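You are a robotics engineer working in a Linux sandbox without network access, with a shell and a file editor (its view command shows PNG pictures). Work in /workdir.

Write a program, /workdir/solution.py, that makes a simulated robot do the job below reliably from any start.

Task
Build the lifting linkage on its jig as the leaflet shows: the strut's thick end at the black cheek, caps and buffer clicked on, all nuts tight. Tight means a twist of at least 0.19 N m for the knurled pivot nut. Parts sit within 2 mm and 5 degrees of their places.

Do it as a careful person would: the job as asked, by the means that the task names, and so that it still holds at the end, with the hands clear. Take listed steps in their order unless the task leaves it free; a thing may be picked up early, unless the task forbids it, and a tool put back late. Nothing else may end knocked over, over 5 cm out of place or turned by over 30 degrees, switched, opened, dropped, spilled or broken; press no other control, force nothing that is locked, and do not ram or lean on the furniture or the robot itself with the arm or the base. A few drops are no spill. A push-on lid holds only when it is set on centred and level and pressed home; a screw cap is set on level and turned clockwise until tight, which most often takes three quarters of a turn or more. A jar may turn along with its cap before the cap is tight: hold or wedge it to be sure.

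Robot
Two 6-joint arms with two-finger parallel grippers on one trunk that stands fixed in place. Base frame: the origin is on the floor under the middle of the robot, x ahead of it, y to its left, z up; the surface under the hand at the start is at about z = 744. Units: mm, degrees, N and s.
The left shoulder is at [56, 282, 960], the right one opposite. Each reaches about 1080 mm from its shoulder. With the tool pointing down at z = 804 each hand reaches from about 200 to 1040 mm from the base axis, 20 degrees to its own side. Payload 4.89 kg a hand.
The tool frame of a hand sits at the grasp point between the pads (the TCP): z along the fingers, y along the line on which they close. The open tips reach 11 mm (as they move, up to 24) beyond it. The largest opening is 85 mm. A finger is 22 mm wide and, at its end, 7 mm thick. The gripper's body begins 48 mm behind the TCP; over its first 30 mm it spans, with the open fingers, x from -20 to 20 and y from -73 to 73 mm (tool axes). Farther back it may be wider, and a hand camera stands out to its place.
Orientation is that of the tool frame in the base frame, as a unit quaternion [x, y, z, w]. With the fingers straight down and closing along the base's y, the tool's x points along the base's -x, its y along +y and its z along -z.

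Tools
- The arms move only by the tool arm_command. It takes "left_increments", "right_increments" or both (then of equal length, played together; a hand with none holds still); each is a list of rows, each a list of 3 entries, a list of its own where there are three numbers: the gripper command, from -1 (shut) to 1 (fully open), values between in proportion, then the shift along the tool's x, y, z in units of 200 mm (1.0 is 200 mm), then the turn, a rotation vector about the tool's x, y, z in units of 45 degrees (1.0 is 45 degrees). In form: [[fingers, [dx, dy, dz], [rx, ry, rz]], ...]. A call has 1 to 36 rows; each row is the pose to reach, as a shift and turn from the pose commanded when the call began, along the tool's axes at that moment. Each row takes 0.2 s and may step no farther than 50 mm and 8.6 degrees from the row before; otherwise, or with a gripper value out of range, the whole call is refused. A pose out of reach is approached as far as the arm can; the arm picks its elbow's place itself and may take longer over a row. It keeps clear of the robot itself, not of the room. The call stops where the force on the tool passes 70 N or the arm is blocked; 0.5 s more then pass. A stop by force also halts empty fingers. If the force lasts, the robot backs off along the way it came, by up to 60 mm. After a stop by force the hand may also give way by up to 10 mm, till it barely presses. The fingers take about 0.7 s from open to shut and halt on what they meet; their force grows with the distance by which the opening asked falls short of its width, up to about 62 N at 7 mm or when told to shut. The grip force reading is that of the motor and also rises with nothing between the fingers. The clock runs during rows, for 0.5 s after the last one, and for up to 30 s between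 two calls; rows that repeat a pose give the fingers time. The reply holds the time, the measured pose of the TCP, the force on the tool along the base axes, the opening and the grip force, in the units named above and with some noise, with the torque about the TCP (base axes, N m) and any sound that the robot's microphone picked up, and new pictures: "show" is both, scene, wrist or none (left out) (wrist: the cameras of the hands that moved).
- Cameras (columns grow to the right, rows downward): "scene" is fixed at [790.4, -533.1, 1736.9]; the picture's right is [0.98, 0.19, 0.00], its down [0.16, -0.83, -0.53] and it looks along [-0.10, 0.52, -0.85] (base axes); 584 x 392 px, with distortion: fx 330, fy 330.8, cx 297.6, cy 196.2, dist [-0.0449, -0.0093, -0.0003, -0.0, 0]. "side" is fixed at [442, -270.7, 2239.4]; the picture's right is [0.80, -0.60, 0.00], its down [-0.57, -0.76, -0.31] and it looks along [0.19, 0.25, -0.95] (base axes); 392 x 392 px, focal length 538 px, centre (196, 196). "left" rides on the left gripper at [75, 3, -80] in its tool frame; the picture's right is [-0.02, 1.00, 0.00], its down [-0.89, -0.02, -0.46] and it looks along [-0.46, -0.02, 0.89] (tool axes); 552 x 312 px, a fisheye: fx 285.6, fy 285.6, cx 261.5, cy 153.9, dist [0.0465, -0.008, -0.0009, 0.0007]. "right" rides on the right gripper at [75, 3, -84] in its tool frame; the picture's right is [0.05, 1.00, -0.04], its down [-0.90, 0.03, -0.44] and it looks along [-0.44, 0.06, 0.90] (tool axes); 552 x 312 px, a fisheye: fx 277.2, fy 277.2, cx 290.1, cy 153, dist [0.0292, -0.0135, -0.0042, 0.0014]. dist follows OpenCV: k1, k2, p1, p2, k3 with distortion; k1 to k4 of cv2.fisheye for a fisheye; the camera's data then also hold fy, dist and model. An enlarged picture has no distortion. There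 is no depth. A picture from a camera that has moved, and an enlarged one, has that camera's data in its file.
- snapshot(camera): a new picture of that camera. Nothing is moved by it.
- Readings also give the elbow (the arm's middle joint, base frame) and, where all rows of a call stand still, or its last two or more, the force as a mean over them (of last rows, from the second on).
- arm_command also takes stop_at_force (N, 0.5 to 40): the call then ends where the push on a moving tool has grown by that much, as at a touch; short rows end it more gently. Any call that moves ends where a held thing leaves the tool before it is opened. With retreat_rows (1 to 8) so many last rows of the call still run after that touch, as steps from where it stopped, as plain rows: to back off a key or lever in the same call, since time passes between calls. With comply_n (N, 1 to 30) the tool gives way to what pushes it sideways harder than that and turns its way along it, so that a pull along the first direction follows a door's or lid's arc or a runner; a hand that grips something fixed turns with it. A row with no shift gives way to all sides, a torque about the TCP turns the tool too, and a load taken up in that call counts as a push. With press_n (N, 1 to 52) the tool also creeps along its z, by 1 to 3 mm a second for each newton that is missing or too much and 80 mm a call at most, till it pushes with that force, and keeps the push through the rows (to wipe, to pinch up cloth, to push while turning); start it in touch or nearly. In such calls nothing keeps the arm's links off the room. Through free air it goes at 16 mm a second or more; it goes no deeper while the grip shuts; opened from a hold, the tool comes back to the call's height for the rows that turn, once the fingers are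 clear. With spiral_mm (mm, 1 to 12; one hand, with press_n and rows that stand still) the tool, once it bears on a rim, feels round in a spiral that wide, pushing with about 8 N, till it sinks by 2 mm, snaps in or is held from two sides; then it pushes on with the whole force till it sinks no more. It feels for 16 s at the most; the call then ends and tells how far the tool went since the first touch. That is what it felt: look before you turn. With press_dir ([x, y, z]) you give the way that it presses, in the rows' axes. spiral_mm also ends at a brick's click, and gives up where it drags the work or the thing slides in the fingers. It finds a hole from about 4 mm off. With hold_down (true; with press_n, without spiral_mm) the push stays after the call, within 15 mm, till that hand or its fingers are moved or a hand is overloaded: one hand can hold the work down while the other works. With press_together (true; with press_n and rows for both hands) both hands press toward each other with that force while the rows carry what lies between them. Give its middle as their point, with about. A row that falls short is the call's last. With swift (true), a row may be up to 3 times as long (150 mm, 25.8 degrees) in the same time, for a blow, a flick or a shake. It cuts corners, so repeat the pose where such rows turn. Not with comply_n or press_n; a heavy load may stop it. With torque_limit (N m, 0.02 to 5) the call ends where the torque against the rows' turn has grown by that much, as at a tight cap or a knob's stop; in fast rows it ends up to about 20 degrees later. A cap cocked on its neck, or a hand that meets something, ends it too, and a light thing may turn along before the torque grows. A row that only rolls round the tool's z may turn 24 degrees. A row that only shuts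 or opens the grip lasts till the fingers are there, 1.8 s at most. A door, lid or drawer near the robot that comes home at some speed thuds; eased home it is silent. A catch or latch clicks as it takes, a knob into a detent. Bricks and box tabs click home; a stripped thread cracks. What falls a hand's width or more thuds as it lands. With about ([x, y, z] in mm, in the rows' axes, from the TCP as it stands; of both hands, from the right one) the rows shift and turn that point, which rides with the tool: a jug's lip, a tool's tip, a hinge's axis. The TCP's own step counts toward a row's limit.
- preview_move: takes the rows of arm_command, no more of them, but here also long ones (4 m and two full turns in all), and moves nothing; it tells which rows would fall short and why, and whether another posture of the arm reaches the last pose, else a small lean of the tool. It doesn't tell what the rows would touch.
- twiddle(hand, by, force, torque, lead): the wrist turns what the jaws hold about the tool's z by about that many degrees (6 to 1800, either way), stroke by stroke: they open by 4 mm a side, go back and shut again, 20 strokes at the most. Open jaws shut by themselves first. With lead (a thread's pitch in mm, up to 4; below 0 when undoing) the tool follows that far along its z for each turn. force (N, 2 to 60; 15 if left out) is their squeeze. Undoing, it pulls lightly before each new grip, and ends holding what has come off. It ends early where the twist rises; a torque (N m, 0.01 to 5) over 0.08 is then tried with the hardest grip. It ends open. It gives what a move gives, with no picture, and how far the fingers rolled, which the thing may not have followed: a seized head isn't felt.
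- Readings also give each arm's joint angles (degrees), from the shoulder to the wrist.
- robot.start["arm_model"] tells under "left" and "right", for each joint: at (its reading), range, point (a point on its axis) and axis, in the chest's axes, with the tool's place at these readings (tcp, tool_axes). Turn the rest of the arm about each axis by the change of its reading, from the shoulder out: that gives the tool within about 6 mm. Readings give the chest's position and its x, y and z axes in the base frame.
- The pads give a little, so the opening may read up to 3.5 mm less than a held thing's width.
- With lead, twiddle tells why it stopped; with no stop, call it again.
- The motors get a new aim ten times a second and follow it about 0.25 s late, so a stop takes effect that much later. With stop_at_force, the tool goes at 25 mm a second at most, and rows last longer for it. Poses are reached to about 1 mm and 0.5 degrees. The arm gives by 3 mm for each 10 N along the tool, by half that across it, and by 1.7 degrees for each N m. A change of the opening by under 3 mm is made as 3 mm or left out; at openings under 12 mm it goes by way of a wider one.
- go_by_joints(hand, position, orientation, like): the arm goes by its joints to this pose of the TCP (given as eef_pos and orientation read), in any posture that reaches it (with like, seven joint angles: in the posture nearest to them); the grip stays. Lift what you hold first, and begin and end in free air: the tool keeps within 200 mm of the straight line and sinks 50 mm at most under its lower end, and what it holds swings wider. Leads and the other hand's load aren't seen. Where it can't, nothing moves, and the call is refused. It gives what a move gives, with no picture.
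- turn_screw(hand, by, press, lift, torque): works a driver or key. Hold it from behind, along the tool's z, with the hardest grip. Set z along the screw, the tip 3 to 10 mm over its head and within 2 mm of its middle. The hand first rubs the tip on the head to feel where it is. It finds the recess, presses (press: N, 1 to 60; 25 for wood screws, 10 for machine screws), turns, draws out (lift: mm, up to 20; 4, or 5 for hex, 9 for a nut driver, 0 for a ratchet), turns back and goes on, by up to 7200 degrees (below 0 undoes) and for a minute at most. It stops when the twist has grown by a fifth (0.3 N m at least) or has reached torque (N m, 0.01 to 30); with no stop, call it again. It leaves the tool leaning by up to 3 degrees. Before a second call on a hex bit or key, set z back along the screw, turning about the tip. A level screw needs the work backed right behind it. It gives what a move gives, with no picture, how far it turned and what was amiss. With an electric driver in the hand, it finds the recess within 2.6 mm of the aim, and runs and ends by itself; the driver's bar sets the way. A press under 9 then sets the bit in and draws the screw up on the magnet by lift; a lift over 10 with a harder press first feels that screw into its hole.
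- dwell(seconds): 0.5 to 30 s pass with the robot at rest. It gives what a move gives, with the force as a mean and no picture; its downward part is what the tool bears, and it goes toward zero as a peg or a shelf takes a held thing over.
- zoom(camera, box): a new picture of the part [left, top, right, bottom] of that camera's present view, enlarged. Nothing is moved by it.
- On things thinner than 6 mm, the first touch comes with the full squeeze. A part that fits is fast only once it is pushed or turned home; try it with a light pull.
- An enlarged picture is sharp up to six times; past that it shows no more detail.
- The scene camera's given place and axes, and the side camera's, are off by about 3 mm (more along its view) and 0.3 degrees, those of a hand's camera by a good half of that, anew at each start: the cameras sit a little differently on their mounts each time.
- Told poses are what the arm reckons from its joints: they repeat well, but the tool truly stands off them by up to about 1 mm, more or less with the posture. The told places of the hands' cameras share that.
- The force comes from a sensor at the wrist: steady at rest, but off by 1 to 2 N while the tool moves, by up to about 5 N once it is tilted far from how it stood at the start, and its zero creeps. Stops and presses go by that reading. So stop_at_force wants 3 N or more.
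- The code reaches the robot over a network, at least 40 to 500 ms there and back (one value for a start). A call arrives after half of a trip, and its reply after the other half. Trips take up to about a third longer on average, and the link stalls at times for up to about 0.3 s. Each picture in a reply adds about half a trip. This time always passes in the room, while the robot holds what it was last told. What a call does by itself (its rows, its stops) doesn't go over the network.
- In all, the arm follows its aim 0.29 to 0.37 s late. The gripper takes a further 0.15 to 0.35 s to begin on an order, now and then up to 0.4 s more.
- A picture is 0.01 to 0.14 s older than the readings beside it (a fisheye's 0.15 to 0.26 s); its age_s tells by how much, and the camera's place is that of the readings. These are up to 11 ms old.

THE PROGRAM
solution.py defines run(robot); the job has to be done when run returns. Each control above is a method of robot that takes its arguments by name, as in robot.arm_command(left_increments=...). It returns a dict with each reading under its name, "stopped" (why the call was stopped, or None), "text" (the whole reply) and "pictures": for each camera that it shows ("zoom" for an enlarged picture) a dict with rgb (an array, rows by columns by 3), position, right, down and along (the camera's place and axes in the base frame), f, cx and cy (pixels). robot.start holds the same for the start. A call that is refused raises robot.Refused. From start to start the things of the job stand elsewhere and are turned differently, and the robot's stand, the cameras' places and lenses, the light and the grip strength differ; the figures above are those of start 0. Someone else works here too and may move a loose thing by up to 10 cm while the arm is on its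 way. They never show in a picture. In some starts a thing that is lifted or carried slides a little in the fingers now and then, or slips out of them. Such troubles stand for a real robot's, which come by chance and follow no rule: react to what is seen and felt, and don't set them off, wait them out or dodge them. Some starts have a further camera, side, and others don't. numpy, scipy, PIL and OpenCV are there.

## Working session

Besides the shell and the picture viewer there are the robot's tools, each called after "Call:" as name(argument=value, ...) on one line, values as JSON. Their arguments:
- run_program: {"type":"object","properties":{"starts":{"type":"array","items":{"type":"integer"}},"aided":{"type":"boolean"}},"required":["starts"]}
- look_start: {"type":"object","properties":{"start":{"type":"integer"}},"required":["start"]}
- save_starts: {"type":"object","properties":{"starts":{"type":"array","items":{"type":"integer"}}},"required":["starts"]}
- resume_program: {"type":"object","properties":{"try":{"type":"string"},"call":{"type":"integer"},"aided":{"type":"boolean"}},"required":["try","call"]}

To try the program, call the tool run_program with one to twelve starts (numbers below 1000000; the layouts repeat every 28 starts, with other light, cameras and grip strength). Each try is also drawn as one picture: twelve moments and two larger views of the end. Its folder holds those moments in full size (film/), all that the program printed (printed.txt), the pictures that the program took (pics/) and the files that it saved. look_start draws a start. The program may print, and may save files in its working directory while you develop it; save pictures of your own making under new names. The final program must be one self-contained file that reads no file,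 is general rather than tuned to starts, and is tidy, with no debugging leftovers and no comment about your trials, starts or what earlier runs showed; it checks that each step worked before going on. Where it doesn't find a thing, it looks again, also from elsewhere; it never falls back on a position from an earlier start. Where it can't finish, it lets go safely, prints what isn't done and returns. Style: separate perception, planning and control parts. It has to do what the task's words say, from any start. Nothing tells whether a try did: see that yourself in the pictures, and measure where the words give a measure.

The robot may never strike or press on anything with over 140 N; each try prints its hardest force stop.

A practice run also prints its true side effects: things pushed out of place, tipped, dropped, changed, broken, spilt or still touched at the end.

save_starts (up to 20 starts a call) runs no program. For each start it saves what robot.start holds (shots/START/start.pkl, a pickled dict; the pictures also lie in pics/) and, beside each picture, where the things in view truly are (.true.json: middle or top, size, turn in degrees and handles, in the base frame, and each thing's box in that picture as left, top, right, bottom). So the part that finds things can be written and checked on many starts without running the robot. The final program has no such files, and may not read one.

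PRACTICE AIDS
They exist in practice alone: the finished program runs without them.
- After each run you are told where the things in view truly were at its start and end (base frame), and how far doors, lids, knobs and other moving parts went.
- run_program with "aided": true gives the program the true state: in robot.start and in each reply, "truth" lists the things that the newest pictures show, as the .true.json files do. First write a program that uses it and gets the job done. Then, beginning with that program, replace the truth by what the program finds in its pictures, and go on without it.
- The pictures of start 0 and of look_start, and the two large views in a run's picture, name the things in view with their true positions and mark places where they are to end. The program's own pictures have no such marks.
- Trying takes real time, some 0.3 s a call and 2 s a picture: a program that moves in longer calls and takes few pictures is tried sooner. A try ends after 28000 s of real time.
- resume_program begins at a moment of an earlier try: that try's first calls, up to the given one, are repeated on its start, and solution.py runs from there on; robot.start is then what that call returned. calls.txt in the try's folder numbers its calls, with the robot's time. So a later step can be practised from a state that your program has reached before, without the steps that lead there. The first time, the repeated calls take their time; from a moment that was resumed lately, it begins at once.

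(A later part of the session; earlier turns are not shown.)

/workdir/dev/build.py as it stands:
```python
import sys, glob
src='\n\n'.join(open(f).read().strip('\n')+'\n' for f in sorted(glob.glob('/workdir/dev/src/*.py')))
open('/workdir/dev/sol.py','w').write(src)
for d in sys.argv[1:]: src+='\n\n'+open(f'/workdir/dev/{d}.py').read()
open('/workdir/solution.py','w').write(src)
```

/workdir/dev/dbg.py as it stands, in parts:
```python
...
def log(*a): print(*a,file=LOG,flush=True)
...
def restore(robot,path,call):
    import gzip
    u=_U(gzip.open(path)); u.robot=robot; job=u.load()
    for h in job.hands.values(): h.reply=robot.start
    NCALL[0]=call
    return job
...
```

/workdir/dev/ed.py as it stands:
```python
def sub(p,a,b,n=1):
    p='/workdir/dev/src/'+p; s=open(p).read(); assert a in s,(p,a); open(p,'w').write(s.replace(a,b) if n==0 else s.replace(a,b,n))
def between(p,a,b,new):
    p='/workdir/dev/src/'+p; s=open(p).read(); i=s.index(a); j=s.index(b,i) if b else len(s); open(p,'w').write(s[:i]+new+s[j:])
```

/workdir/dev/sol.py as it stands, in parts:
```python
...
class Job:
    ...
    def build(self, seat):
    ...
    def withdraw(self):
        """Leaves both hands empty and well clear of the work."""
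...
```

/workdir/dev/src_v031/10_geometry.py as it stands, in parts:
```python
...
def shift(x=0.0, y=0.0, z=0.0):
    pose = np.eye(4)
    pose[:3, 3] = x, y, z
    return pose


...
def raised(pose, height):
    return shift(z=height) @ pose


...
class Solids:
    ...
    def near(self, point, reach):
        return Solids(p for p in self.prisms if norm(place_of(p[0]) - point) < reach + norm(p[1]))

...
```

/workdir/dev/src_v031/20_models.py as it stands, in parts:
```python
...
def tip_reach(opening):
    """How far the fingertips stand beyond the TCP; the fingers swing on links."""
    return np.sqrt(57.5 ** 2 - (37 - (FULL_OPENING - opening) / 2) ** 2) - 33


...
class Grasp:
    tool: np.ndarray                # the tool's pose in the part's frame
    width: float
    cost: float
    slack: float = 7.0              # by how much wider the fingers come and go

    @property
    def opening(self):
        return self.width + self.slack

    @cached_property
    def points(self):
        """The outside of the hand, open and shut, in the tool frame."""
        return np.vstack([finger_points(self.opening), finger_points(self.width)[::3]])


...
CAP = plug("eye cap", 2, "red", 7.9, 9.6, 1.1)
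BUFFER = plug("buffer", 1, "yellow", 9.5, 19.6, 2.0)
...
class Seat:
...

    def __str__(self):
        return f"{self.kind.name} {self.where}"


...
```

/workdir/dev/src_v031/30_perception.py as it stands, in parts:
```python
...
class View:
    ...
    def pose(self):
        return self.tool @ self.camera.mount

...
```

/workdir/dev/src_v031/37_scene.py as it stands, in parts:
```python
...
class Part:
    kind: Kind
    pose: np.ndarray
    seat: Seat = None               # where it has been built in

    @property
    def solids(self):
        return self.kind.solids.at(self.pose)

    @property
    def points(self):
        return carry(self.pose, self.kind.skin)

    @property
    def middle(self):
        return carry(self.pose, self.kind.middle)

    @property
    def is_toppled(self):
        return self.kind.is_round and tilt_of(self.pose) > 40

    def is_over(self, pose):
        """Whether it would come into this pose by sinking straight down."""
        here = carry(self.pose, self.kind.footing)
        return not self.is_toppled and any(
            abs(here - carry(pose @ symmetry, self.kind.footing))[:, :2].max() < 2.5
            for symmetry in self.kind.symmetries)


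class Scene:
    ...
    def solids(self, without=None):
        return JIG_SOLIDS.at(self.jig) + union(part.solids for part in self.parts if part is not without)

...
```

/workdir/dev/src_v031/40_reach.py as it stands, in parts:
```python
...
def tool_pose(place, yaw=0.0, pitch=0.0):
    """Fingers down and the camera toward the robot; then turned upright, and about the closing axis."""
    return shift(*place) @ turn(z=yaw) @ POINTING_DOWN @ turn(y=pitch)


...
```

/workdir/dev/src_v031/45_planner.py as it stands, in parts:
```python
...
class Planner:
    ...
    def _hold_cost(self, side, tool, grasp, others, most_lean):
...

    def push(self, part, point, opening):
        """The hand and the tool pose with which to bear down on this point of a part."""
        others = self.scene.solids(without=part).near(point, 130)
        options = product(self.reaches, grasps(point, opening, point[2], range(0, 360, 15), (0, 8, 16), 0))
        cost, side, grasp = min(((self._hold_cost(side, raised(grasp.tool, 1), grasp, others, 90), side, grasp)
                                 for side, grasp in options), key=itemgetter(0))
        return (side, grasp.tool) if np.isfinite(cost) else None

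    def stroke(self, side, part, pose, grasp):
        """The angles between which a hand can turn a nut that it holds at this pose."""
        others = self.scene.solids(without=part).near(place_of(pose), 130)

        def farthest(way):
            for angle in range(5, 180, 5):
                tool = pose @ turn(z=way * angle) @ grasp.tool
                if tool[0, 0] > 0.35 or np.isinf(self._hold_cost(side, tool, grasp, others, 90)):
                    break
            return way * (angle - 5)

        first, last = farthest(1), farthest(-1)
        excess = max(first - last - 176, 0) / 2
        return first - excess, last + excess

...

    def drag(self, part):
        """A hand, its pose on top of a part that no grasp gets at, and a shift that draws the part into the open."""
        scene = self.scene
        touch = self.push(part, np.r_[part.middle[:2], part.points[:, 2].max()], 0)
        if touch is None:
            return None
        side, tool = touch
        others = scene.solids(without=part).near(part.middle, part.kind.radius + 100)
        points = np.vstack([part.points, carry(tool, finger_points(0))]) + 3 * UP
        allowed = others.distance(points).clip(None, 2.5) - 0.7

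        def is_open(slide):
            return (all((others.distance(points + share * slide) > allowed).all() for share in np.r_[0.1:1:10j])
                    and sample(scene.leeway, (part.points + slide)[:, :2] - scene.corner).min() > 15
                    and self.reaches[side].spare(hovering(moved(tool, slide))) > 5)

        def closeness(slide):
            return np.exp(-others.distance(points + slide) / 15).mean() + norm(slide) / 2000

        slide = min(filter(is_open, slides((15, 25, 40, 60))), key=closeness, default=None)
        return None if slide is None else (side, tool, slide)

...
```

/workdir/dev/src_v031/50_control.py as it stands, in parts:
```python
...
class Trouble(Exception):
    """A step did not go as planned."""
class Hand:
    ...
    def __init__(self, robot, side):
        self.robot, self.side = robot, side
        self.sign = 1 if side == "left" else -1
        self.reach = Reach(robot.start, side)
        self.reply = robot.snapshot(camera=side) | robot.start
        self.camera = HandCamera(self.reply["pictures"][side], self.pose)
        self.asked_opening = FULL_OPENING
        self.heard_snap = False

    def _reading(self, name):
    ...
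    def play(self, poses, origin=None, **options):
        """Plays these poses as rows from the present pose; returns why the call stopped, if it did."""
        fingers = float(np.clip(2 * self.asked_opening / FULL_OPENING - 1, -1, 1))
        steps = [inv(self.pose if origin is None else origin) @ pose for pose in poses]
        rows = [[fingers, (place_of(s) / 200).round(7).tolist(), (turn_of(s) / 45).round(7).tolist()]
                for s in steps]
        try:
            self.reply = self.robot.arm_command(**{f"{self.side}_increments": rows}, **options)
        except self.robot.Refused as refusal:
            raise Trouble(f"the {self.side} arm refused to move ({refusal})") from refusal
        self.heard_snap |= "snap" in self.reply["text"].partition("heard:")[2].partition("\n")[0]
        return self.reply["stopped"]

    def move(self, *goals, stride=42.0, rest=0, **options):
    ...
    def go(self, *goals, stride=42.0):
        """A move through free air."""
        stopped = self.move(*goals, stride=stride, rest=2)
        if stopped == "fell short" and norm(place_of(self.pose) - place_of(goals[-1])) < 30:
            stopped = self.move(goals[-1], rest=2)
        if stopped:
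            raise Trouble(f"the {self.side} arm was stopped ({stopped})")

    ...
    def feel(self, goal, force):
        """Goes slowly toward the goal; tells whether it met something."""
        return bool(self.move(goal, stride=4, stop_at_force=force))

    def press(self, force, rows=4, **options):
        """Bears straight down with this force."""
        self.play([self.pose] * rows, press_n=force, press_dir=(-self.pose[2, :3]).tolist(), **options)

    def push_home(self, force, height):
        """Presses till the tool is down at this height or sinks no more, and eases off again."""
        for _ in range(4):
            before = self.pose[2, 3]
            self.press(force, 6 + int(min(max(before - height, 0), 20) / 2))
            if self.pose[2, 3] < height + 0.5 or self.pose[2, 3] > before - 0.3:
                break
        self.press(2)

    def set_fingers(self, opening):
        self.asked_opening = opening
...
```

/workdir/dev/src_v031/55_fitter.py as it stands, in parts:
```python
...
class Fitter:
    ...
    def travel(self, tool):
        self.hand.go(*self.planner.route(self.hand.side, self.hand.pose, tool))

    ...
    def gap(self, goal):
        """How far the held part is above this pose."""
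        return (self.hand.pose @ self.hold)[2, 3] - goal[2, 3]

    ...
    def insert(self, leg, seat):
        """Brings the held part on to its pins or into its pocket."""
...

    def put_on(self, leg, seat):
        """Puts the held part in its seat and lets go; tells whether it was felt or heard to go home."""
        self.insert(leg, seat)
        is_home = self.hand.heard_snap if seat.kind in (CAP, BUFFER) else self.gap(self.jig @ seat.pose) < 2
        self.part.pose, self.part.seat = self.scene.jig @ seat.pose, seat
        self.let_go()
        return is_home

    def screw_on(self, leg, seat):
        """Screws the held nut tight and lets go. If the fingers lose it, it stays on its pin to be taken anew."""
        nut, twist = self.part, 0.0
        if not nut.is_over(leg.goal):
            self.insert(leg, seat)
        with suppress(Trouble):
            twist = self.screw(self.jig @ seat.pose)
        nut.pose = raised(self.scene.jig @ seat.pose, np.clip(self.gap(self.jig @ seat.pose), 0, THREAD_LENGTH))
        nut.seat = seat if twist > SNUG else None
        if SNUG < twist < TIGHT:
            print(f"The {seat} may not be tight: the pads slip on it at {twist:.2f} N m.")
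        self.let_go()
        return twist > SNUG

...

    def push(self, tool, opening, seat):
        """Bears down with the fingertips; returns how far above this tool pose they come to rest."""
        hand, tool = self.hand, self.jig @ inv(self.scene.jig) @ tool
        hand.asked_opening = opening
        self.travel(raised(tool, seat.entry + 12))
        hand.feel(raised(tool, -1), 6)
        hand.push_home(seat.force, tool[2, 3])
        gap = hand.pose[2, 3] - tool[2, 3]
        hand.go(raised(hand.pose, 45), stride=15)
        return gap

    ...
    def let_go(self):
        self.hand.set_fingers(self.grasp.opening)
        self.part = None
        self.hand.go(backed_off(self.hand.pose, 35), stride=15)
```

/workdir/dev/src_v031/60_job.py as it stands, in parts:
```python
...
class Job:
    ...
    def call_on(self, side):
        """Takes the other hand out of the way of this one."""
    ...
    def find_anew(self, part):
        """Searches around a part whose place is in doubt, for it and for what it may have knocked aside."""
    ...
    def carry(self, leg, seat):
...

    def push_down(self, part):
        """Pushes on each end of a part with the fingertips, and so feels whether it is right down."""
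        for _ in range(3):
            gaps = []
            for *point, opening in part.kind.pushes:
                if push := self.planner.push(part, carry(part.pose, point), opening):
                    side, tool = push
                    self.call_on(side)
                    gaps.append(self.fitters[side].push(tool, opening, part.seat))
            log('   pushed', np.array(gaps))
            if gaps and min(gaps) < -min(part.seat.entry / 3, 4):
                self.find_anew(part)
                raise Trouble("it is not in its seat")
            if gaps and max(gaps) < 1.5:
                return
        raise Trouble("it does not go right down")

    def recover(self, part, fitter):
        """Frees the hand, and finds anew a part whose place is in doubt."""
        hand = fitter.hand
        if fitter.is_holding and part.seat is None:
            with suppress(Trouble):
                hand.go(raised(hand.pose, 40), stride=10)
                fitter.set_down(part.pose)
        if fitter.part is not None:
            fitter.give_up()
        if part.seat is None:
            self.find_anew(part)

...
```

```bash
cd /workdir
python3 - <<'EOF'
import sys; sys.path.insert(0,'dev')
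from ed import *
sub('20_models.py','''    def __str__(self):
        return f"{self.kind.name} {self.where}"
''','''    @property
    def clicks(self):
        return self.kind in (CAP, BUFFER)

    def __str__(self):
        return f"{self.kind.name} {self.where}"
''')
sub('37_scene.py','''    seat: Seat = None               # where it has been built in
''','''    seat: Seat = None               # where it has been built in
    has_clicked: bool = False
''')
between('45_planner.py','    def push(self, part, point, opening):','    def stroke(','''    def push(self, part, point, opening):
        """The hand and the tool pose that bear on just this point of a part, be it with the fingertips' edge."""
        others = self.scene.solids(without=part).near(point, 130)
        tools = [tool_pose(point, yaw, pitch) @ shift(10 * np.sign(pitch), 0, -tip_reach(opening))
                 for yaw in range(0, 360, 15) for pitch in (0, -8, 8, -16, 16)]
        touch = Grasp(np.eye(4), opening, 0.0)
        cost, side, tool = min(((self._hold_cost(side, raised(tool, 1), touch, others, 90), side, tool)
                                for side, tool in product(self.reaches, tools)), key=itemgetter(0))
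        return (side, tool) if np.isfinite(cost) else None

''')
sub('50_control.py','''        self.heard_snap = False
''','''        self.heard_snap = False         # of a part that clicked on, and has not popped off since
''')
sub('50_control.py','''        self.heard_snap |= "snap" in self.reply["text"].partition("heard:")[2].partition("\\n")[0]
''','''        sounds = self.reply["text"].partition("heard:")[2].partition("\\n")[0]
        self.heard_snap = (self.heard_snap or "snap" in sounds) and "pop" not in sounds
''')
sub('50_control.py','''    def push_home(self, force, height):''','''    def push_home(self, force, height, till_snap=False):''')
sub('50_control.py','''                break
        self.press(2)
''','''                break
        if till_snap and not self.heard_snap:
            self.play([raised(self.pose, -4)] * 4)      # the arm gives, so this adds some 7 N
        self.press(2)
''')
between('55_fitter.py','    def put_on(self','    def screw_on(','''    def put_on(self, leg, seat):
        """Puts the held part in its seat and lets go; tells whether it was felt or heard to go home."""
        part = self.part
        self.insert(leg, seat)
        is_down = self.gap(self.jig @ seat.pose) < 2
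        part.pose, part.seat = self.scene.jig @ seat.pose, seat
        self.let_go()
        part.has_clicked = self.hand.heard_snap
        return part.has_clicked if seat.clicks else is_down

''')
between('55_fitter.py','    def push(self, tool','    def drag(','''    def push(self, part, tool, opening):
        """Bears down on a part with the fingertips; returns how far above this tool pose they come to rest."""
        hand, seat, tool = self.hand, part.seat, self.jig @ inv(self.scene.jig) @ tool
        hand.asked_opening, hand.heard_snap = opening, part.has_clicked
        self.travel(raised(tool, seat.entry + 12))
        hand.feel(raised(tool, -1), 6)
        hand.push_home(seat.force, tool[2, 3], till_snap=seat.clicks)
        gap, part.has_clicked = hand.pose[2, 3] - tool[2, 3], hand.heard_snap
        hand.go(raised(hand.pose, 45), stride=15)
        return gap

''')
between('60_job.py','    def push_down(self','    def recover(','''    def push_down(self, part):
        """Pushes on each end of a part with the fingertips, and so feels and hears whether it is home."""
        for _ in range(3):
            gaps = []
            for *point, opening in part.kind.pushes:
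                if push := self.planner.push(part, carry(part.pose, point), opening):
                    side, tool = push
                    self.call_on(side)
                    gaps.append(self.fitters[side].push(part, tool, opening))
            log('   pushed', np.array(gaps), part.has_clicked)
            if gaps and min(gaps) < -min(part.seat.entry / 3, 4):
                self.find_anew(part)
                raise Trouble(f"the {part.kind.name} is not in its seat")
            is_down = max(gaps, default=np.inf) < 1.5
            if is_down and (part.has_clicked or not part.seat.clicks):
                return
        if not is_down:
            raise Trouble(f"the {part.kind.name} does not go right down")
        print(f"The {part.seat} is right down, but was not heard to click.")

''')
EOF
cat dev/src/30_perception.py dev/src/35_survey.py
```

```text
# ======================================================================================
# Perception
# ======================================================================================

def sample(image, pixels):
    """Interpolated values at pixel places of shape (..., 2); zero outside the image."""
    flat = np.float32(pixels).reshape(-1, 2)
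    padded = np.resize(flat, (len(flat) // 512 + 1, 512, 2))
    values = cv2.remap(image, padded, None, cv2.INTER_LINEAR)
    return values.reshape(-1, *image.shape[2:])[:len(flat)].reshape(pixels.shape[:-1] + image.shape[2:])


def gradients(image):
    smooth = cv2.GaussianBlur(np.float32(image), (0, 0), 0.9)
    return cv2.Sobel(smooth, -1, 1, 0) / 8, cv2.Sobel(smooth, -1, 0, 1) / 8


def doubled(normals):
    """Unit vectors at twice the angle, so that opposite directions count alike."""
    x, y = normals[..., 0], normals[..., 1]
    return np.stack([x * x - y * y, 2 * x * y], -1)


def thin_edges(gx, gy, faint):
    """The ridges of a colour gradient as doubled directions, of a length from 0 (faint) to 1."""
    tensor = np.dstack([(gx * gx - gy * gy).mean(2), (2 * gx * gy).mean(2)])
    size, angle = cv2.cartToPolar(tensor[..., 0], tensor[..., 1])
    across = np.dstack([np.cos(angle / 2), np.sin(angle / 2)])
    here = np.float32(np.dstack(np.indices(size.shape)[::-1]))
    beside = [cv2.remap(size, here + s * across, None, cv2.INTER_LINEAR) for s in (-1, 1)]
    return np.float32(tensor * ((size >= np.maximum(*beside)) / (size + faint ** 2))[..., None])


def widened(edges, width):
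    wide = cv2.GaussianBlur(edges, (0, 0), width) * np.float32(np.sqrt(2 * np.pi) * width)
    return wide / np.maximum(norm(wide, axis=2, keepdims=True), 1)


class View:
    """An enlarged picture from a hand's camera, with what is known of that hand."""

    def __init__(self, picture, camera, opening):
        self.camera = camera
        self.rgb = picture["rgb"]
        self.focal = picture["f"]
        self.middle = np.array([picture["cx"], picture["cy"]]) - 0.5
        self.tool = camera.told_pose(picture) @ inv(camera.told_mount)
        self.fingers = finger_solids(opening).at(self.tool)

    @property
    def pose(self):
        return self.tool @ self.camera.mount

    @cached_property
    def gradients(self):
        return gradients(self.rgb)

    @cached_property
    def faint(self):
        """The gradient below which an edge is lost in the grain."""
        return max(2.0, 4 * float(np.median(np.sqrt((self.gradients[0][::4, ::4] ** 2).mean(2)))))

    @cached_property
    def edges(self):
        return thin_edges(*self.gradients, self.faint)

    @cached_property
    def uncovered(self):
        """1 where the picture shows the room and 0 where it shows the hand itself."""
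        mask = np.ones(self.rgb.shape[:2], np.uint8)
        for pose, half, _ in self.fingers.prisms:
            corners = carry(pose, lattice(*[np.linspace(-h - 2, h + 2, 5) for h in half]))
            corners = corners[carry(inv(self.pose), corners)[:, 2] > 5]
            cv2.fillConvexPoly(mask, cv2.convexHull(np.int32(self.project(corners))), 0)
        return np.float32(cv2.erode(mask, np.ones((7, 7)), borderValue=0))

    def project(self, points, pose=None):
        pose = self.pose if pose is None else pose
        local = (points - place_of(pose)) @ pose[:3, :3]
        return local[..., :2] / np.maximum(local[..., 2:], 1) * self.focal + self.middle

    def contains(self, points):
        pixels = self.project(points)
        return ((pixels > 4) & (pixels < np.array(self.rgb.shape[1::-1]) - 5)).all(-1)

    def colours(self, points):
        """The colours, as shares of white, at those of the points that the hand leaves in view."""
        pixels = self.project(points)
        return (sample(self.rgb, pixels) / self.camera.white)[sample(self.uncovered, pixels) > 0.9]

    def tinted(self, name):
        """1 where the picture has the hue of this colour, and else 0."""
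        def tint(rgb):
            return (rgb - rgb.mean(-1, keepdims=True)) / (rgb.mean(-1, keepdims=True) + 0.04)

        seen, wanted = tint(cv2.blur(self.rgb, (3, 3)) / self.camera.white), tint(np.array(COLOURS[name][0]))
        along = seen @ wanted / norm(wanted)
        return np.float32((along > 0.55 * norm(wanted)) & (along > 0.9 * norm(seen, axis=2)))

    def pixels_per_mm(self, point):
        return self.focal / carry(inv(self.pose), point)[2]

    def edge_points(self, edges):
        """Where these edge samples lie as seen from here; outlines depend on the viewpoint."""
        aside = np.cross(edges[:, 3:6], edges[:, :3] - place_of(self.pose))
        return edges[:, :3] + edges[:, 6:] * aside / norm(aside, axis=1, keepdims=True)

    def edge_normals(self, points, tangents):
        along = self.project(points + 0.1 * tangents) - self.project(points)
        return along[:, ::-1] * (-1, 1) / (norm(along, axis=1, keepdims=True) + 1e-12)

    def nearest_edges(self, pixels, normals, slack):
        """The way along each normal to the nearest clear edge, and a weight from 0 to 1 for it."""
        steps = np.arange(-int(2.5 * slack) - 2, int(2.5 * slack) + 3.0)
        path = pixels[:, None] + steps[:, None] * normals[:, None]
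        gx, gy = (sample(image, path) for image in self.gradients)
        nx, ny = normals.T[..., None, None]
        strength = np.sqrt(((gx * nx + gy * ny) ** 2 - (gx * ny - gy * nx) ** 2).mean(2).clip(0))
        before, here, after = strength[:, :-2], strength[:, 1:-1], strength[:, 2:]
        peak = (here >= before) & (here > after)
        ways = steps[1:-1] + peak * (before - after) / np.minimum(before - 2 * here + after, -1e-6) / 2
        weights = peak * here ** 2 / (here ** 2 + self.faint ** 2) * np.exp(-(ways / slack) ** 2 / 2)
        best = np.arange(len(ways)), weights.argmax(1)
        return ways[best], weights[best]


class HandCamera:
    """A hand's camera: where it sits on the tool, and how it renders white."""

    def __init__(self, picture, tool):
        self.lens = picture
        self.told_mount = inv(tool) @ self.told_pose(picture)
        self.mount = self.told_mount
        self.white = np.full(3, 230.0)

    @staticmethod
    def told_pose(picture):
        axes = np.column_stack([picture[name] for name in ("right", "down", "along")])
        return shift(*picture["position"]) @ turn(*turn_of(axes))

    def box_around(self, points):
        """The part of the fisheye's picture that holds these points of the tool frame."""
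        local = carry(inv(self.mount), points)
        aside = norm(local[:, :2], axis=1, keepdims=True) + 1e-9
        angle = np.arctan2(aside, local[:, 2:])
        bent = angle * (1 + self.lens["dist"][0] * angle ** 2)
        middle = np.array([self.lens["cx"], self.lens["cy"]])
        size = np.array(self.lens["rgb"].shape[1::-1])
        limits = np.maximum(middle - 190, 0), np.minimum(middle + 190, size)
        pixels = np.clip(middle + self.lens["f"] * bent * local[:, :2] / aside, *limits)
        half = np.clip(np.ptp(pixels, axis=0) / 2 + 12, 50, size / 2)
        centre = np.clip((pixels.min(0) + pixels.max(0)) / 2, half, size - half)
        return [int(value) for value in (*(centre - half), *(centre + half))]


@dataclass
class Fit:
    pose: np.ndarray
    support: float = 0.0            # share of the edges in view that the pictures bear out
    seen: int = 0                   # number of edge samples in view


def best_first(fits):
    return sorted(fits, key=lambda fit: -fit.support)


class Matcher:
    """Fits an edge model to views. What is hidden is settled at the pose first guessed."""

    def __init__(self, views, edges, guess, screens):
        self.guess = guess
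        self.shown = []
        for view in views:
            points = view.edge_points(edges_at(guess, edges))
            clear = view.contains(points)
            clear[clear] = ~(screens + view.fingers).hide(points[clear], place_of(view.pose))
            if clear.sum() >= 12:
                self.shown.append((view, edges[clear], view.pixels_per_mm(points[clear].mean(0))))

    def scan(self, shifts, turns=np.zeros((1, 3)), blur=0.7):
        """How well the model matches for each turn and each shift of the guess."""
        scores = np.zeros((len(turns), len(shifts)))
        for view, edges, scale in self.shown:
            wide = widened(view.edges, max(1.0, blur * scale))
            for score, turned in zip(scores, turns):
                some = edges_at(moved(self.guess, turned=turned), edges[::1 + len(edges) // 200])
                points = view.edge_points(some)
                wanted = doubled(view.edge_normals(points, some[:, 3:6]))
                score += (sample(wide, view.project(points + shifts[:, None])) * wanted).sum(2).clip(0).mean(1)
        return scores

    def refine(self, start, freedom, slacks=(1.2, 0.8, 0.5, 0.35, 0.25, 0.25), axes=np.eye(3)):
        """Draws the model on to the nearest edges, which are sought ever more narrowly.

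        Freedom gives the spread that is expected along and about the three axes.
        """
        def posed(change):
            return moved(start, axes @ change[:3], axes @ change[3:])

        if not self.shown:
            return Fit(start)
        change, firmness = np.zeros(6), 1 / np.maximum(freedom, 1e-4) ** 2
        for slack in slacks:
            matrix, pull, weights = np.diag(firmness), -firmness * change, []
            poses = [posed(change + step) for step in np.vstack([np.zeros(6), 0.01 * np.eye(6)])]
            for view, edges, scale in self.shown:
                edges = edges_at(poses[0], edges)
                points = view.edge_points(edges)
                normals = view.edge_normals(points, edges[:, 3:6])
                pixels = np.array([view.project(carry(p @ inv(poses[0]), points)) for p in poses])
                slopes = ((pixels[1:] - pixels[0]) * normals).sum(2) / 0.01
                spread = max(1.0, slack * scale)
                ways, weight = view.nearest_edges(pixels[0], normals, spread)
                matrix += (slopes * weight) @ slopes.T / (2 * spread) ** 2
                pull += (slopes * weight) @ ways / (2 * spread) ** 2
                weights.extend(weight)
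            change = change + np.linalg.solve(matrix, pull)
        return Fit(posed(change), float(np.mean(weights)), len(weights))

    def search(self, shifts, freedom, axes=np.eye(3), turns=np.zeros((1, 3))):
        """The best fit that grows from the most promising shifts and turns, given along the axes."""
        shifts, turns = shifts @ axes.T, turns @ axes.T
        scores, fits = self.scan(shifts, turns), []
        for _ in range(3):
            row, column = np.unravel_index(scores.argmax(), scores.shape)
            fits.append(self.refine(moved(self.guess, shifts[column], turns[row]), freedom, axes=axes))
            scores[row, norm(shifts - shifts[column], axis=1) < 1.5] = -1
        return max(fits, key=lambda fit: fit.support)


def identify(views, kind, guess, screens):
    """The best fit of a part that lies near this guess, whichever way it has fallen."""
    step, spin = (1.5, 0) if kind.is_round else (2.5, 4)

    def fitted(pose):
        for slacks in (step * np.array([1.2, 1, 0.8, 0.6, 0.5]), (0.7, 0.5, 0.35, 0.25, 0.25)):
            matcher = Matcher(views, kind.edges, pose, screens + kind.solids.at(pose))
            fit = matcher.refine(pose, (4, 4, 4, 15, 15, spin), slacks, pose[:3, :3])
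            pose = fit.pose
        return fit

    def merit(fit):
        return fit.support * fit.seen / (fit.seen + 40)

    shifts, starts = step * level_shifts(4, range(-6, 7, 2)), []
    for tumble in kind.tumbles:
        pose = guess @ tumble
        scores = Matcher(views, kind.edges, pose, kind.solids.at(pose)).scan(shifts, blur=0.6 * step)[0]
        starts.append(Fit(moved(pose, shifts[scores.argmax()]), scores.max()))
    best = max((fitted(start.pose) for start in best_first(starts)[:8]), key=merit)
    for jolt in np.random.default_rng(0).normal(size=(10 if best.support > 0.3 else 0, 5)):
        wobble = turn(*jolt[3:] * 8 * np.minimum(1, 30 / np.ptp(kind.edges[:, 1::-1], axis=0)))
        best = max(best, fitted(best.pose @ shift(*kind.middle) @ wobble @ shift(*jolt[:3] - kind.middle)),
                   key=merit)
    return best


def colours_agree(views, kind, pose):
    for name, points in kind.colours:
        seen = np.vstack([view.colours(carry(pose, points)) for view in views])
        if not len(seen):
            return False
        colour, (wanted, least, most) = np.median(seen, axis=0), COLOURS[name]
        lit = np.multiply(wanted, np.clip(colour @ wanted / norm(wanted) ** 2, least, most))
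        if norm(colour - lit) > 0.04 + 0.07 * norm(lit) + 0.2 * np.ptp(lit):
            return False
    return True


def balance_white(camera, views, jig):
    """Takes the paper of the jig's labels as white."""
    labels = lattice(np.r_[-90:-33:2, 34:91:2], np.r_[-78:-65:2], [0])
    seen = np.vstack([view.colours(carry(jig, labels)) for view in views])
    camera.white = camera.white * np.percentile(seen, 75, axis=0)


def level_shifts(reach, heights=(0,)):
    steps = np.arange(-reach, reach + 0.1)
    return lattice(steps, steps, heights)


def calibrate(camera, views, jig, felt_height=None):
    """Corrects the camera's place on its hand from views of the jig; returns the jig's pose."""
    sightings = []
    for view in views:
        matcher = Matcher([view], JIG_MARKS, jig, JIG_GUIDES.at(jig))
        fit = matcher.search(level_shifts(10, (-4, 0, 4)), (5, 5, 5, 0.5, 0.5, 0.5))
        if fit.support > 0.45:
            marks = matcher.shown[0][1][::3, :3]
            sightings.append((view, marks, view.project(carry(fit.pose, marks)), matcher.shown[0][2]))
    if len(sightings) < 3:
        return None

    def unpack(x):
        return (camera.told_mount @ shift(*x[:3]) @ turn(*x[3:6]),
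                moved(jig, x[6:9], (0, 0, x[9])))

    def misses(x):
        mount, pose = unpack(x)
        errors = [((view.project(carry(pose, marks), view.tool @ mount) - pixels)
                   / (0.1 * scale * np.sqrt(len(marks)))).ravel()
                  for view, marks, pixels, scale in sightings]
        if felt_height is not None:
            errors.append([(pose[2, 3] - felt_height) / 0.1])
        return np.concatenate(errors + [x[:3] / 3, x[3:6] / 0.3])

    camera.mount, pose = unpack(least_squares(misses, np.zeros(10)).x)
    return pose
class Survey:
    """Views from high up, laid over each other as maps of the bench with 1 mm cells."""

    def __init__(self, views, corner=(300, -820), size=(840, 1640)):
        self.views, self.corner, self.size = views, np.array(corner, float), size
        self._edge_maps = {}

    def _flattened(self, view, image, height):
        """An image from this view as a map of the plane at this height, and where that map is valid."""
        cells = lattice((0, 100), (0, 100)) + place_of(view.pose)[:2] - self.corner
        pixels = view.project(np.c_[cells + self.corner, np.full(4, height)])
        warp = cv2.getPerspectiveTransform(np.float32(pixels), np.float32(cells))
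        return [cv2.warpPerspective(layer, warp, self.size) for layer in (image, view.uncovered)]

    def edge_map(self, height):
        """The edges on which the views agree if they lie at this height."""
        height = round(height)
        if height not in self._edge_maps:
            total = np.zeros((*self.size[::-1], 2), np.float32)
            count = np.zeros(self.size[::-1], np.float32)
            for view in self.views:
                image, valid = self._flattened(view, view.rgb, height)
                x, y, width, depth = cv2.boundingRect(np.uint8(valid > 0.5))
                part = np.s_[y:y + depth + 1, x:x + width + 1]
                total[part] += thin_edges(*gradients(image[part]), view.faint) * valid[part][..., None]
                count += valid
            self._edge_maps[height] = np.float16(total / np.maximum(count, 1)[..., None])
        return np.float32(self._edge_maps[height])

    def matches(self, edges, height, headings, cell, number):
        """The best places (x, y, heading) for a flat outline at this height, searched cell by cell."""
        found = widened(self.edge_map(height), max(1.2, 0.8 * cell))[::cell, ::cell]
        rows, columns = found.shape[:2]
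        edges = edges[np.linspace(0, len(edges) - 1, min(len(edges), 110)).astype(int)]
        rim = int(norm(edges[:, :2], axis=1).max() / cell) + 2
        layers = [np.pad(found[..., k], rim) for k in range(2)]
        best, best_heading = np.zeros((2, rows, columns), np.float32)
        for angle in headings:
            turned = edges_at(turn(z=angle), edges)
            score = np.zeros_like(best)
            for (x, y), (a, b) in zip(np.int32(np.rint(turned[:, :2] / cell)) + rim,
                                      -doubled(turned[:, 3:5])):
                first, second = (layer[y:y + rows, x:x + columns] for layer in layers)
                score += cv2.addWeighted(first, a, second, b, 0)
            best_heading[score > best] = angle
            best = np.maximum(best, score)
        peaks = np.argwhere((best == ndimage.maximum_filter(best, 7)) & (best > 0.15 * len(edges)))
        peaks = sorted(map(tuple, peaks), key=lambda peak: -best[peak])[:number]
        return [(*(self.corner + cell * np.array(peak[::-1])), best_heading[peak]) for peak in peaks]

    def find_jig(self, heights):
        edges = np.vstack([JIG_MARKS, JIG_RIM])
        fits = []
        for height in heights:
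            for x, y, angle in self.matches(edges, height, np.arange(0, 180, 2.0), 5, 2):
                for way_round in (0, 180):
                    guess = shift(x, y, height) @ turn(z=angle + way_round)
                    fits.append(Matcher(self.views, edges, guess, Solids())
                                .refine(guess, (9, 9, 15, 0, 0, 3), (5, 4, 3, 3, 2, 2, 2)))
        best = max(fits, key=lambda fit: fit.support, default=None)
        return best.pose if best and best.support > 0.3 else None

    def fit(self, kind, guess, tilt=1.5):
        freedom = (4, 4, 2, 0, 0, 0) if kind.is_round else (4, 4, 3, tilt, tilt, 3)
        matcher = Matcher(self.views, kind.edges, guess, kind.solids.at(guess))
        return matcher.refine(guess, freedom, (3, 2, 1.5, 1.2, 1.2))

    def find(self, kind, heights, tilt=1.5):
        """Fits of this kind of part lying about level with its frame at these heights, the best first."""
        flat = kind.edges[(abs(kind.edges[:, 2] - kind.face) < 3.5) & (abs(kind.edges[:, 5]) < 0.5)].copy()
        flat[:, :3] += flat[:, 6:] * np.cross(flat[:, 3:6], UP)
        cell = 1 if kind.is_round else 3
        headings = [0] if kind.is_round else np.arange(0, 360 if kind is STRUT else 180, 200 / kind.radius)
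        fits = []
        for height in heights:
            for x, y, angle in self.matches(flat, height + kind.face, headings, cell, 12 + 8 * kind.count):
                for way_round in (0, 180) if len(kind.symmetries) == 1 else (0,):
                    guess = shift(x, y, height) @ turn(z=angle + way_round)
                    if colours_agree(self.views, kind, guess):
                        fits.append(self.fit(kind, guess, tilt))
        return best_first(fits)

    def find_by_hue(self, kind, heights):
        """Poses at which the views agree on a patch of this kind's colour, the clearest first."""
        masks = [view.tinted(kind.colours[0][0]) for view in self.views]
        best, best_height = np.zeros((2, *self.size[::-1]), np.float32)
        for height in heights:
            total, count = 0.0, 0.5
            for view, mask in zip(self.views, masks):
                patches, valid = self._flattened(view, mask, height + kind.middle[2])
                total, count = total + patches * valid, count + valid
            score = cv2.GaussianBlur((total / count) ** 3, (0, 0), 0.7 * kind.radius)
            best_height[score > best] = height
            best = np.maximum(best, score)
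        peaks = np.argwhere((best == ndimage.maximum_filter(best, 15)) & (best > 0.03))
        fits = [Fit(shift(*self.corner + (x, y), best_height[y, x]), best[y, x]) for y, x in peaks]
        return best_first(fits)

    def bare_bench(self, height, things):
        """A map of where the bench is bare. Its colour is the commonest one around the things."""
        total, count = 0.0, 1e-6
        for view in self.views:
            image, valid = self._flattened(view, view.rgb, height)
            weight = inland(valid > 0.9).clip(0, 60)[..., None]
            total, count = total + image / np.float32(view.camera.white) * weight, count + weight
        shades = np.log(np.float32(cv2.medianBlur(np.uint8(np.clip(200 * total / count, 1, 255)), 7)))
        shades -= np.median(shades[self.covered_by(things, 40)], axis=0)
        light = shades.mean(2)
        alike = (norm(shades - light[..., None], axis=2) < 0.1) & (abs(light) < 0.4)
        patches = cv2.connectedComponents(np.uint8(opened(alike, 2)))[1]
        return ~opened(patches != np.bincount(patches[patches > 0]).argmax(), 3)

    def covered_by(self, points, margin):
        """A map of the convex patch that holds these points, with a margin."""
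        patch = np.zeros(self.size[::-1], np.uint8)
        hull = cv2.convexHull(np.int32(points[:, :2] - self.corner))
        cv2.fillConvexPoly(patch, hull, 1)
        return cv2.polylines(patch, [hull], True, 1, 2 * margin + 1) > 0


def inland(mask):
    """How far each cell lies within the mask."""
    return cv2.distanceTransform(np.uint8(mask), cv2.DIST_L2, 3)


def opened(mask, radius):
    """The mask without what is too narrow for a disc of this radius."""
    disc = cv2.getStructuringElement(cv2.MORPH_ELLIPSE, (2 * radius + 1,) * 2)
    return cv2.morphologyEx(np.uint8(mask), cv2.MORPH_OPEN, disc) > 0
```

```bash
cd /workdir && cat > dev/drv.py <<'EOF'
def go(robot):
    job=restore(robot,'/workdir/runs/027_start34/state03.pkl',139)
    for _ in range(3):
        job.build(job.todo[0]); job.todo.pop(0)
    job.withdraw()
EOF
python3 dev/build.py dbg drv && python3 -m pyflakes dev/sol.py | grep -v "'log'"
```

```text
python3.13: No module named pyflakes
```

Call:
resume_program(try="027_start34", call=139)

```text
start 34: the program ran to its end; ended at 352 s after 59 calls; force stops 0; side effects: none; picture: runs/035_start34/film.png
truly, at the start (base frame, mm): pinned column cheek middle [890.0, 132.0, 775.0], turned 87.0 degrees; outer column cheek middle [935.0, 239.0, 762.0], turned 16.0 degrees; flanged bush middle [631.0, -419.0, 760.0], turned -55.0 degrees; flanged bush middle [720.0, -365.0, 760.0], turned -142.0 degrees; pinned head cheek middle [803.0, -431.0, 775.0], turned 58.0 degrees; outer head cheek middle [746.0, -543.0, 762.0], turned -22.0 degrees; flanged bush middle [594.0, -121.0, 760.0], turned -61.0 degrees; flanged bush middle [695.0, -108.0, 760.0], turned 99.0 degrees; gas strut middle [583.0, -306.0,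 767.0], turned -117.0 degrees; linkage bar middle [675.0, 54.0, 758.0], turned -107.0 degrees; linkage bar middle [743.0, 92.0, 758.0], turned -108.0 degrees; eye cap middle [795.0, 396.0, 752.0], turned 95.0 degrees; knurled pivot nut middle [670.0, -293.0, 753.0], turned -88.0 degrees; knurled pivot nut middle [747.0, 314.0, 753.0], turned -86.0 degrees; eye cap middle [630.0, -354.0, 752.0], turned -79.0 degrees; knurled pivot nut middle [544.0, -484.0, 753.0], turned -147.0 degrees
truly, at the end (base frame, mm): pinned column cheek middle [877.0, 8.0, 785.0], turned -104.0 degrees; outer column cheek middle [935.0, 239.0, 762.0], turned 16.0 degrees; flanged bush middle [631.0, -419.0, 760.0], turned -55.0 degrees; flanged bush middle [720.0, -365.0, 760.0], turned -142.0 degrees; pinned head cheek middle [809.0, -263.0, 785.0], turned -104.0 degrees; outer head cheek middle [746.0, -543.0, 762.0], turned -22.0 degrees; flanged bush middle [594.0, -121.0, 760.0], turned -61.0 degrees; flanged bush middle [695.0, -108.0, 760.0], turned 99.0 degrees; gas strut middle [842.0, -128.0, 776.0], turned -99.0 degrees; linkage bar middle [675.0, 54.0, 758.0], turned -107.0 degrees; linkage bar middle [743.0, 92.0, 758.0], turned -108.0 degrees; eye cap middle [823.0, -248.0, 785.0], turned 66.0 degrees; knurled pivot nut middle [670.0, -293.0, 753.0], turned -88.0 degrees; knurled pivot nut middle [747.0, 314.0, 753.0], turned -86.0 degrees; eye cap middle [862.0, -7.0, 785.0], turned -2.0 degrees; knurled pivot nut middle [544.0, -484.0, 753.0], turned -147.0 degrees
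```

```bash
cd /workdir && grep -E "SEAT|LEG|press_n|heard|gap|pushed|TROUBLE|looks|Error|line" runs/035_start34/log.txt | grep -v "no way" | cut -c1-220; cat runs/035_start34/printed.txt
```

```text
SEAT 3 eye cap on the column stud call 139 cpu 1 {} t= 250.3
 LEG right eye cap last cost 7.4 w 16 [ 629. -354.  747.] [-0. -8. -0.] -> [862.5  -7.  779.5] [ 8. -2. 76.]
   gap 9.63
   gap 1.44
  #154 arm r rows 6 {'press_n': 52.0, 'press_dir': [0.14, 0.01, 0.99]} t 273.0 r3 p [861.9, -8.6, 803.5] F [-8.9, -1.3, 45.3] M [-0.06, 0.29, -0.01] o 15.1 48.5 
  #155 arm r rows 4 {'press_n': 2.0, 'press_dir': [0.15, 0.02, 0.99]} t 274.6 r2 p [861.5, -9.1, 803.9] F [0.7, 1.7, 3.9] M [0.01, -0.05, -0.02] o 15.1 48.9 
   gap -2.06
   gap -2.06
  #160 arm r rows 6 {'press_n': 52.0, 'press_dir': [0.15, -0.0, 0.99]} t 285.0 r2 p [868.6, -5.0, 813.4] F [-8.8, -4.3, 48.6] M [-0.17, 0.57, 0.03] o 0.0 38.9 heard: snap
  #161 arm r rows 4 {'press_n': 2.0, 'press_dir': [0.15, -0.0, 0.99]} t 286.5 r2 p [868.6, -4.9, 813.9] F [1.6, 0.0, 5.4] M [0.04, -0.03, 0.02] o 0.0 38.5 
   pushed [-0.34] True
SEAT 4 eye cap on the head stud call 162 cpu 2 {'arm_command': 32, 'zoom': 4} t= 288.2
 LEG left eye cap stop cost 16.5 w 16 [796. 396. 746.] [ 0. -0.  0.] -> [735.8 -59.7 746.5] [ -0.  -0. -30.]
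 LEG right eye cap last cost 3.4 w 16 [736. -60. 746.] [ -0.  -0. -30.] -> [ 822.5 -248.5  779.5] [ -0.   0. -29.]
   gap 10.21
  #192 arm r rows 3 {'stop_at_force': 8.0} t 345.5 r2 p [822.6, -248.8, 805.4] F [0.2, -0.1, 1.7] M [0.01, -0.02, 0.01] o 15.6 48.8 stopped in row 3 (right hand): the force on the tool changed by as much as was asked; th
   gap 0.51
  #193 arm r rows 6 {'press_n': 52.0, 'press_dir': [-0.01, -0.0, 1.0]} t 347.5 r3 p [823.3, -248.9, 803.5] F [-11.2, -2.4, 50.0] M [0.11, 0.3, -0.04] o 15.6 48.9 heard: snap
  #194 arm r rows 4 {'press_n': 2.0, 'press_dir': [0.0, -0.01, 1.0]} t 349.0 r3 p [822.8, -249.0, 803.6] F [1.4, 0.1, 3.2] M [0.03, -0.08, -0.06] o 15.6 49.1 
   gap -1.29
   gap -1.29
   F33 looks_seated sup 0.78 n 97 [0.01 0.   0.34] [-0.01  0.01  0.  ]
SEAT 5 buffer on its peg call 198 cpu 6 {'arm_command': 85, 'zoom': 14} t= 352.3
TROUBLE Trouble ('no buffer is found within reach',)
TROUBLE Trouble ('no buffer is found within reach',)
TROUBLE Trouble ('no buffer is found within reach',)
TROUBLE Trouble ('no buffer is found within reach',)
TROUBLE Trouble ('no buffer is found within reach',)
TROUBLE Trouble ('no buffer is found within reach',)
TROUBLE Trouble ('no buffer is found within reach',)
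TROUBLE Trouble ('no buffer is found within reach',)
TROUBLE Trouble ('no buffer is found within reach',)
TROUBLE Trouble ('no buffer is found within reach',)
TROUBLE Trouble ('no buffer is found within reach',)
TROUBLE Trouble ('no buffer is found within reach',)
TROUBLE Trouble ('no buffer is found within reach',)
TROUBLE Trouble ('no buffer is found within reach',)
  File "solution.py", line 2228, in run
  File "solution.py", line 2236, in go
  File "solution.py", line 2196, in _build
  File "solution.py", line 2114, in build
  File "solution.py", line 2107, in build
  File "solution.py", line 2049, in advance
```

```bash
cd /workdir && python3 dev/build.py dbg && python3 -c "import ast;ast.parse(open('solution.py').read())" && grep -c "" solution.py && grep -n "def go" solution.py; df -h /workdir | tail -1; free -m | head -2
```

```text
2230
1024:    def gone_from(self, survey, place):
1543:    def go(self, *goals, stride=42.0):
/dev/vda        252G  9.8G   72G  12% /
               total        used        free      shared  buff/cache   available
Mem:            3984         386        3607          13         230        3598
```

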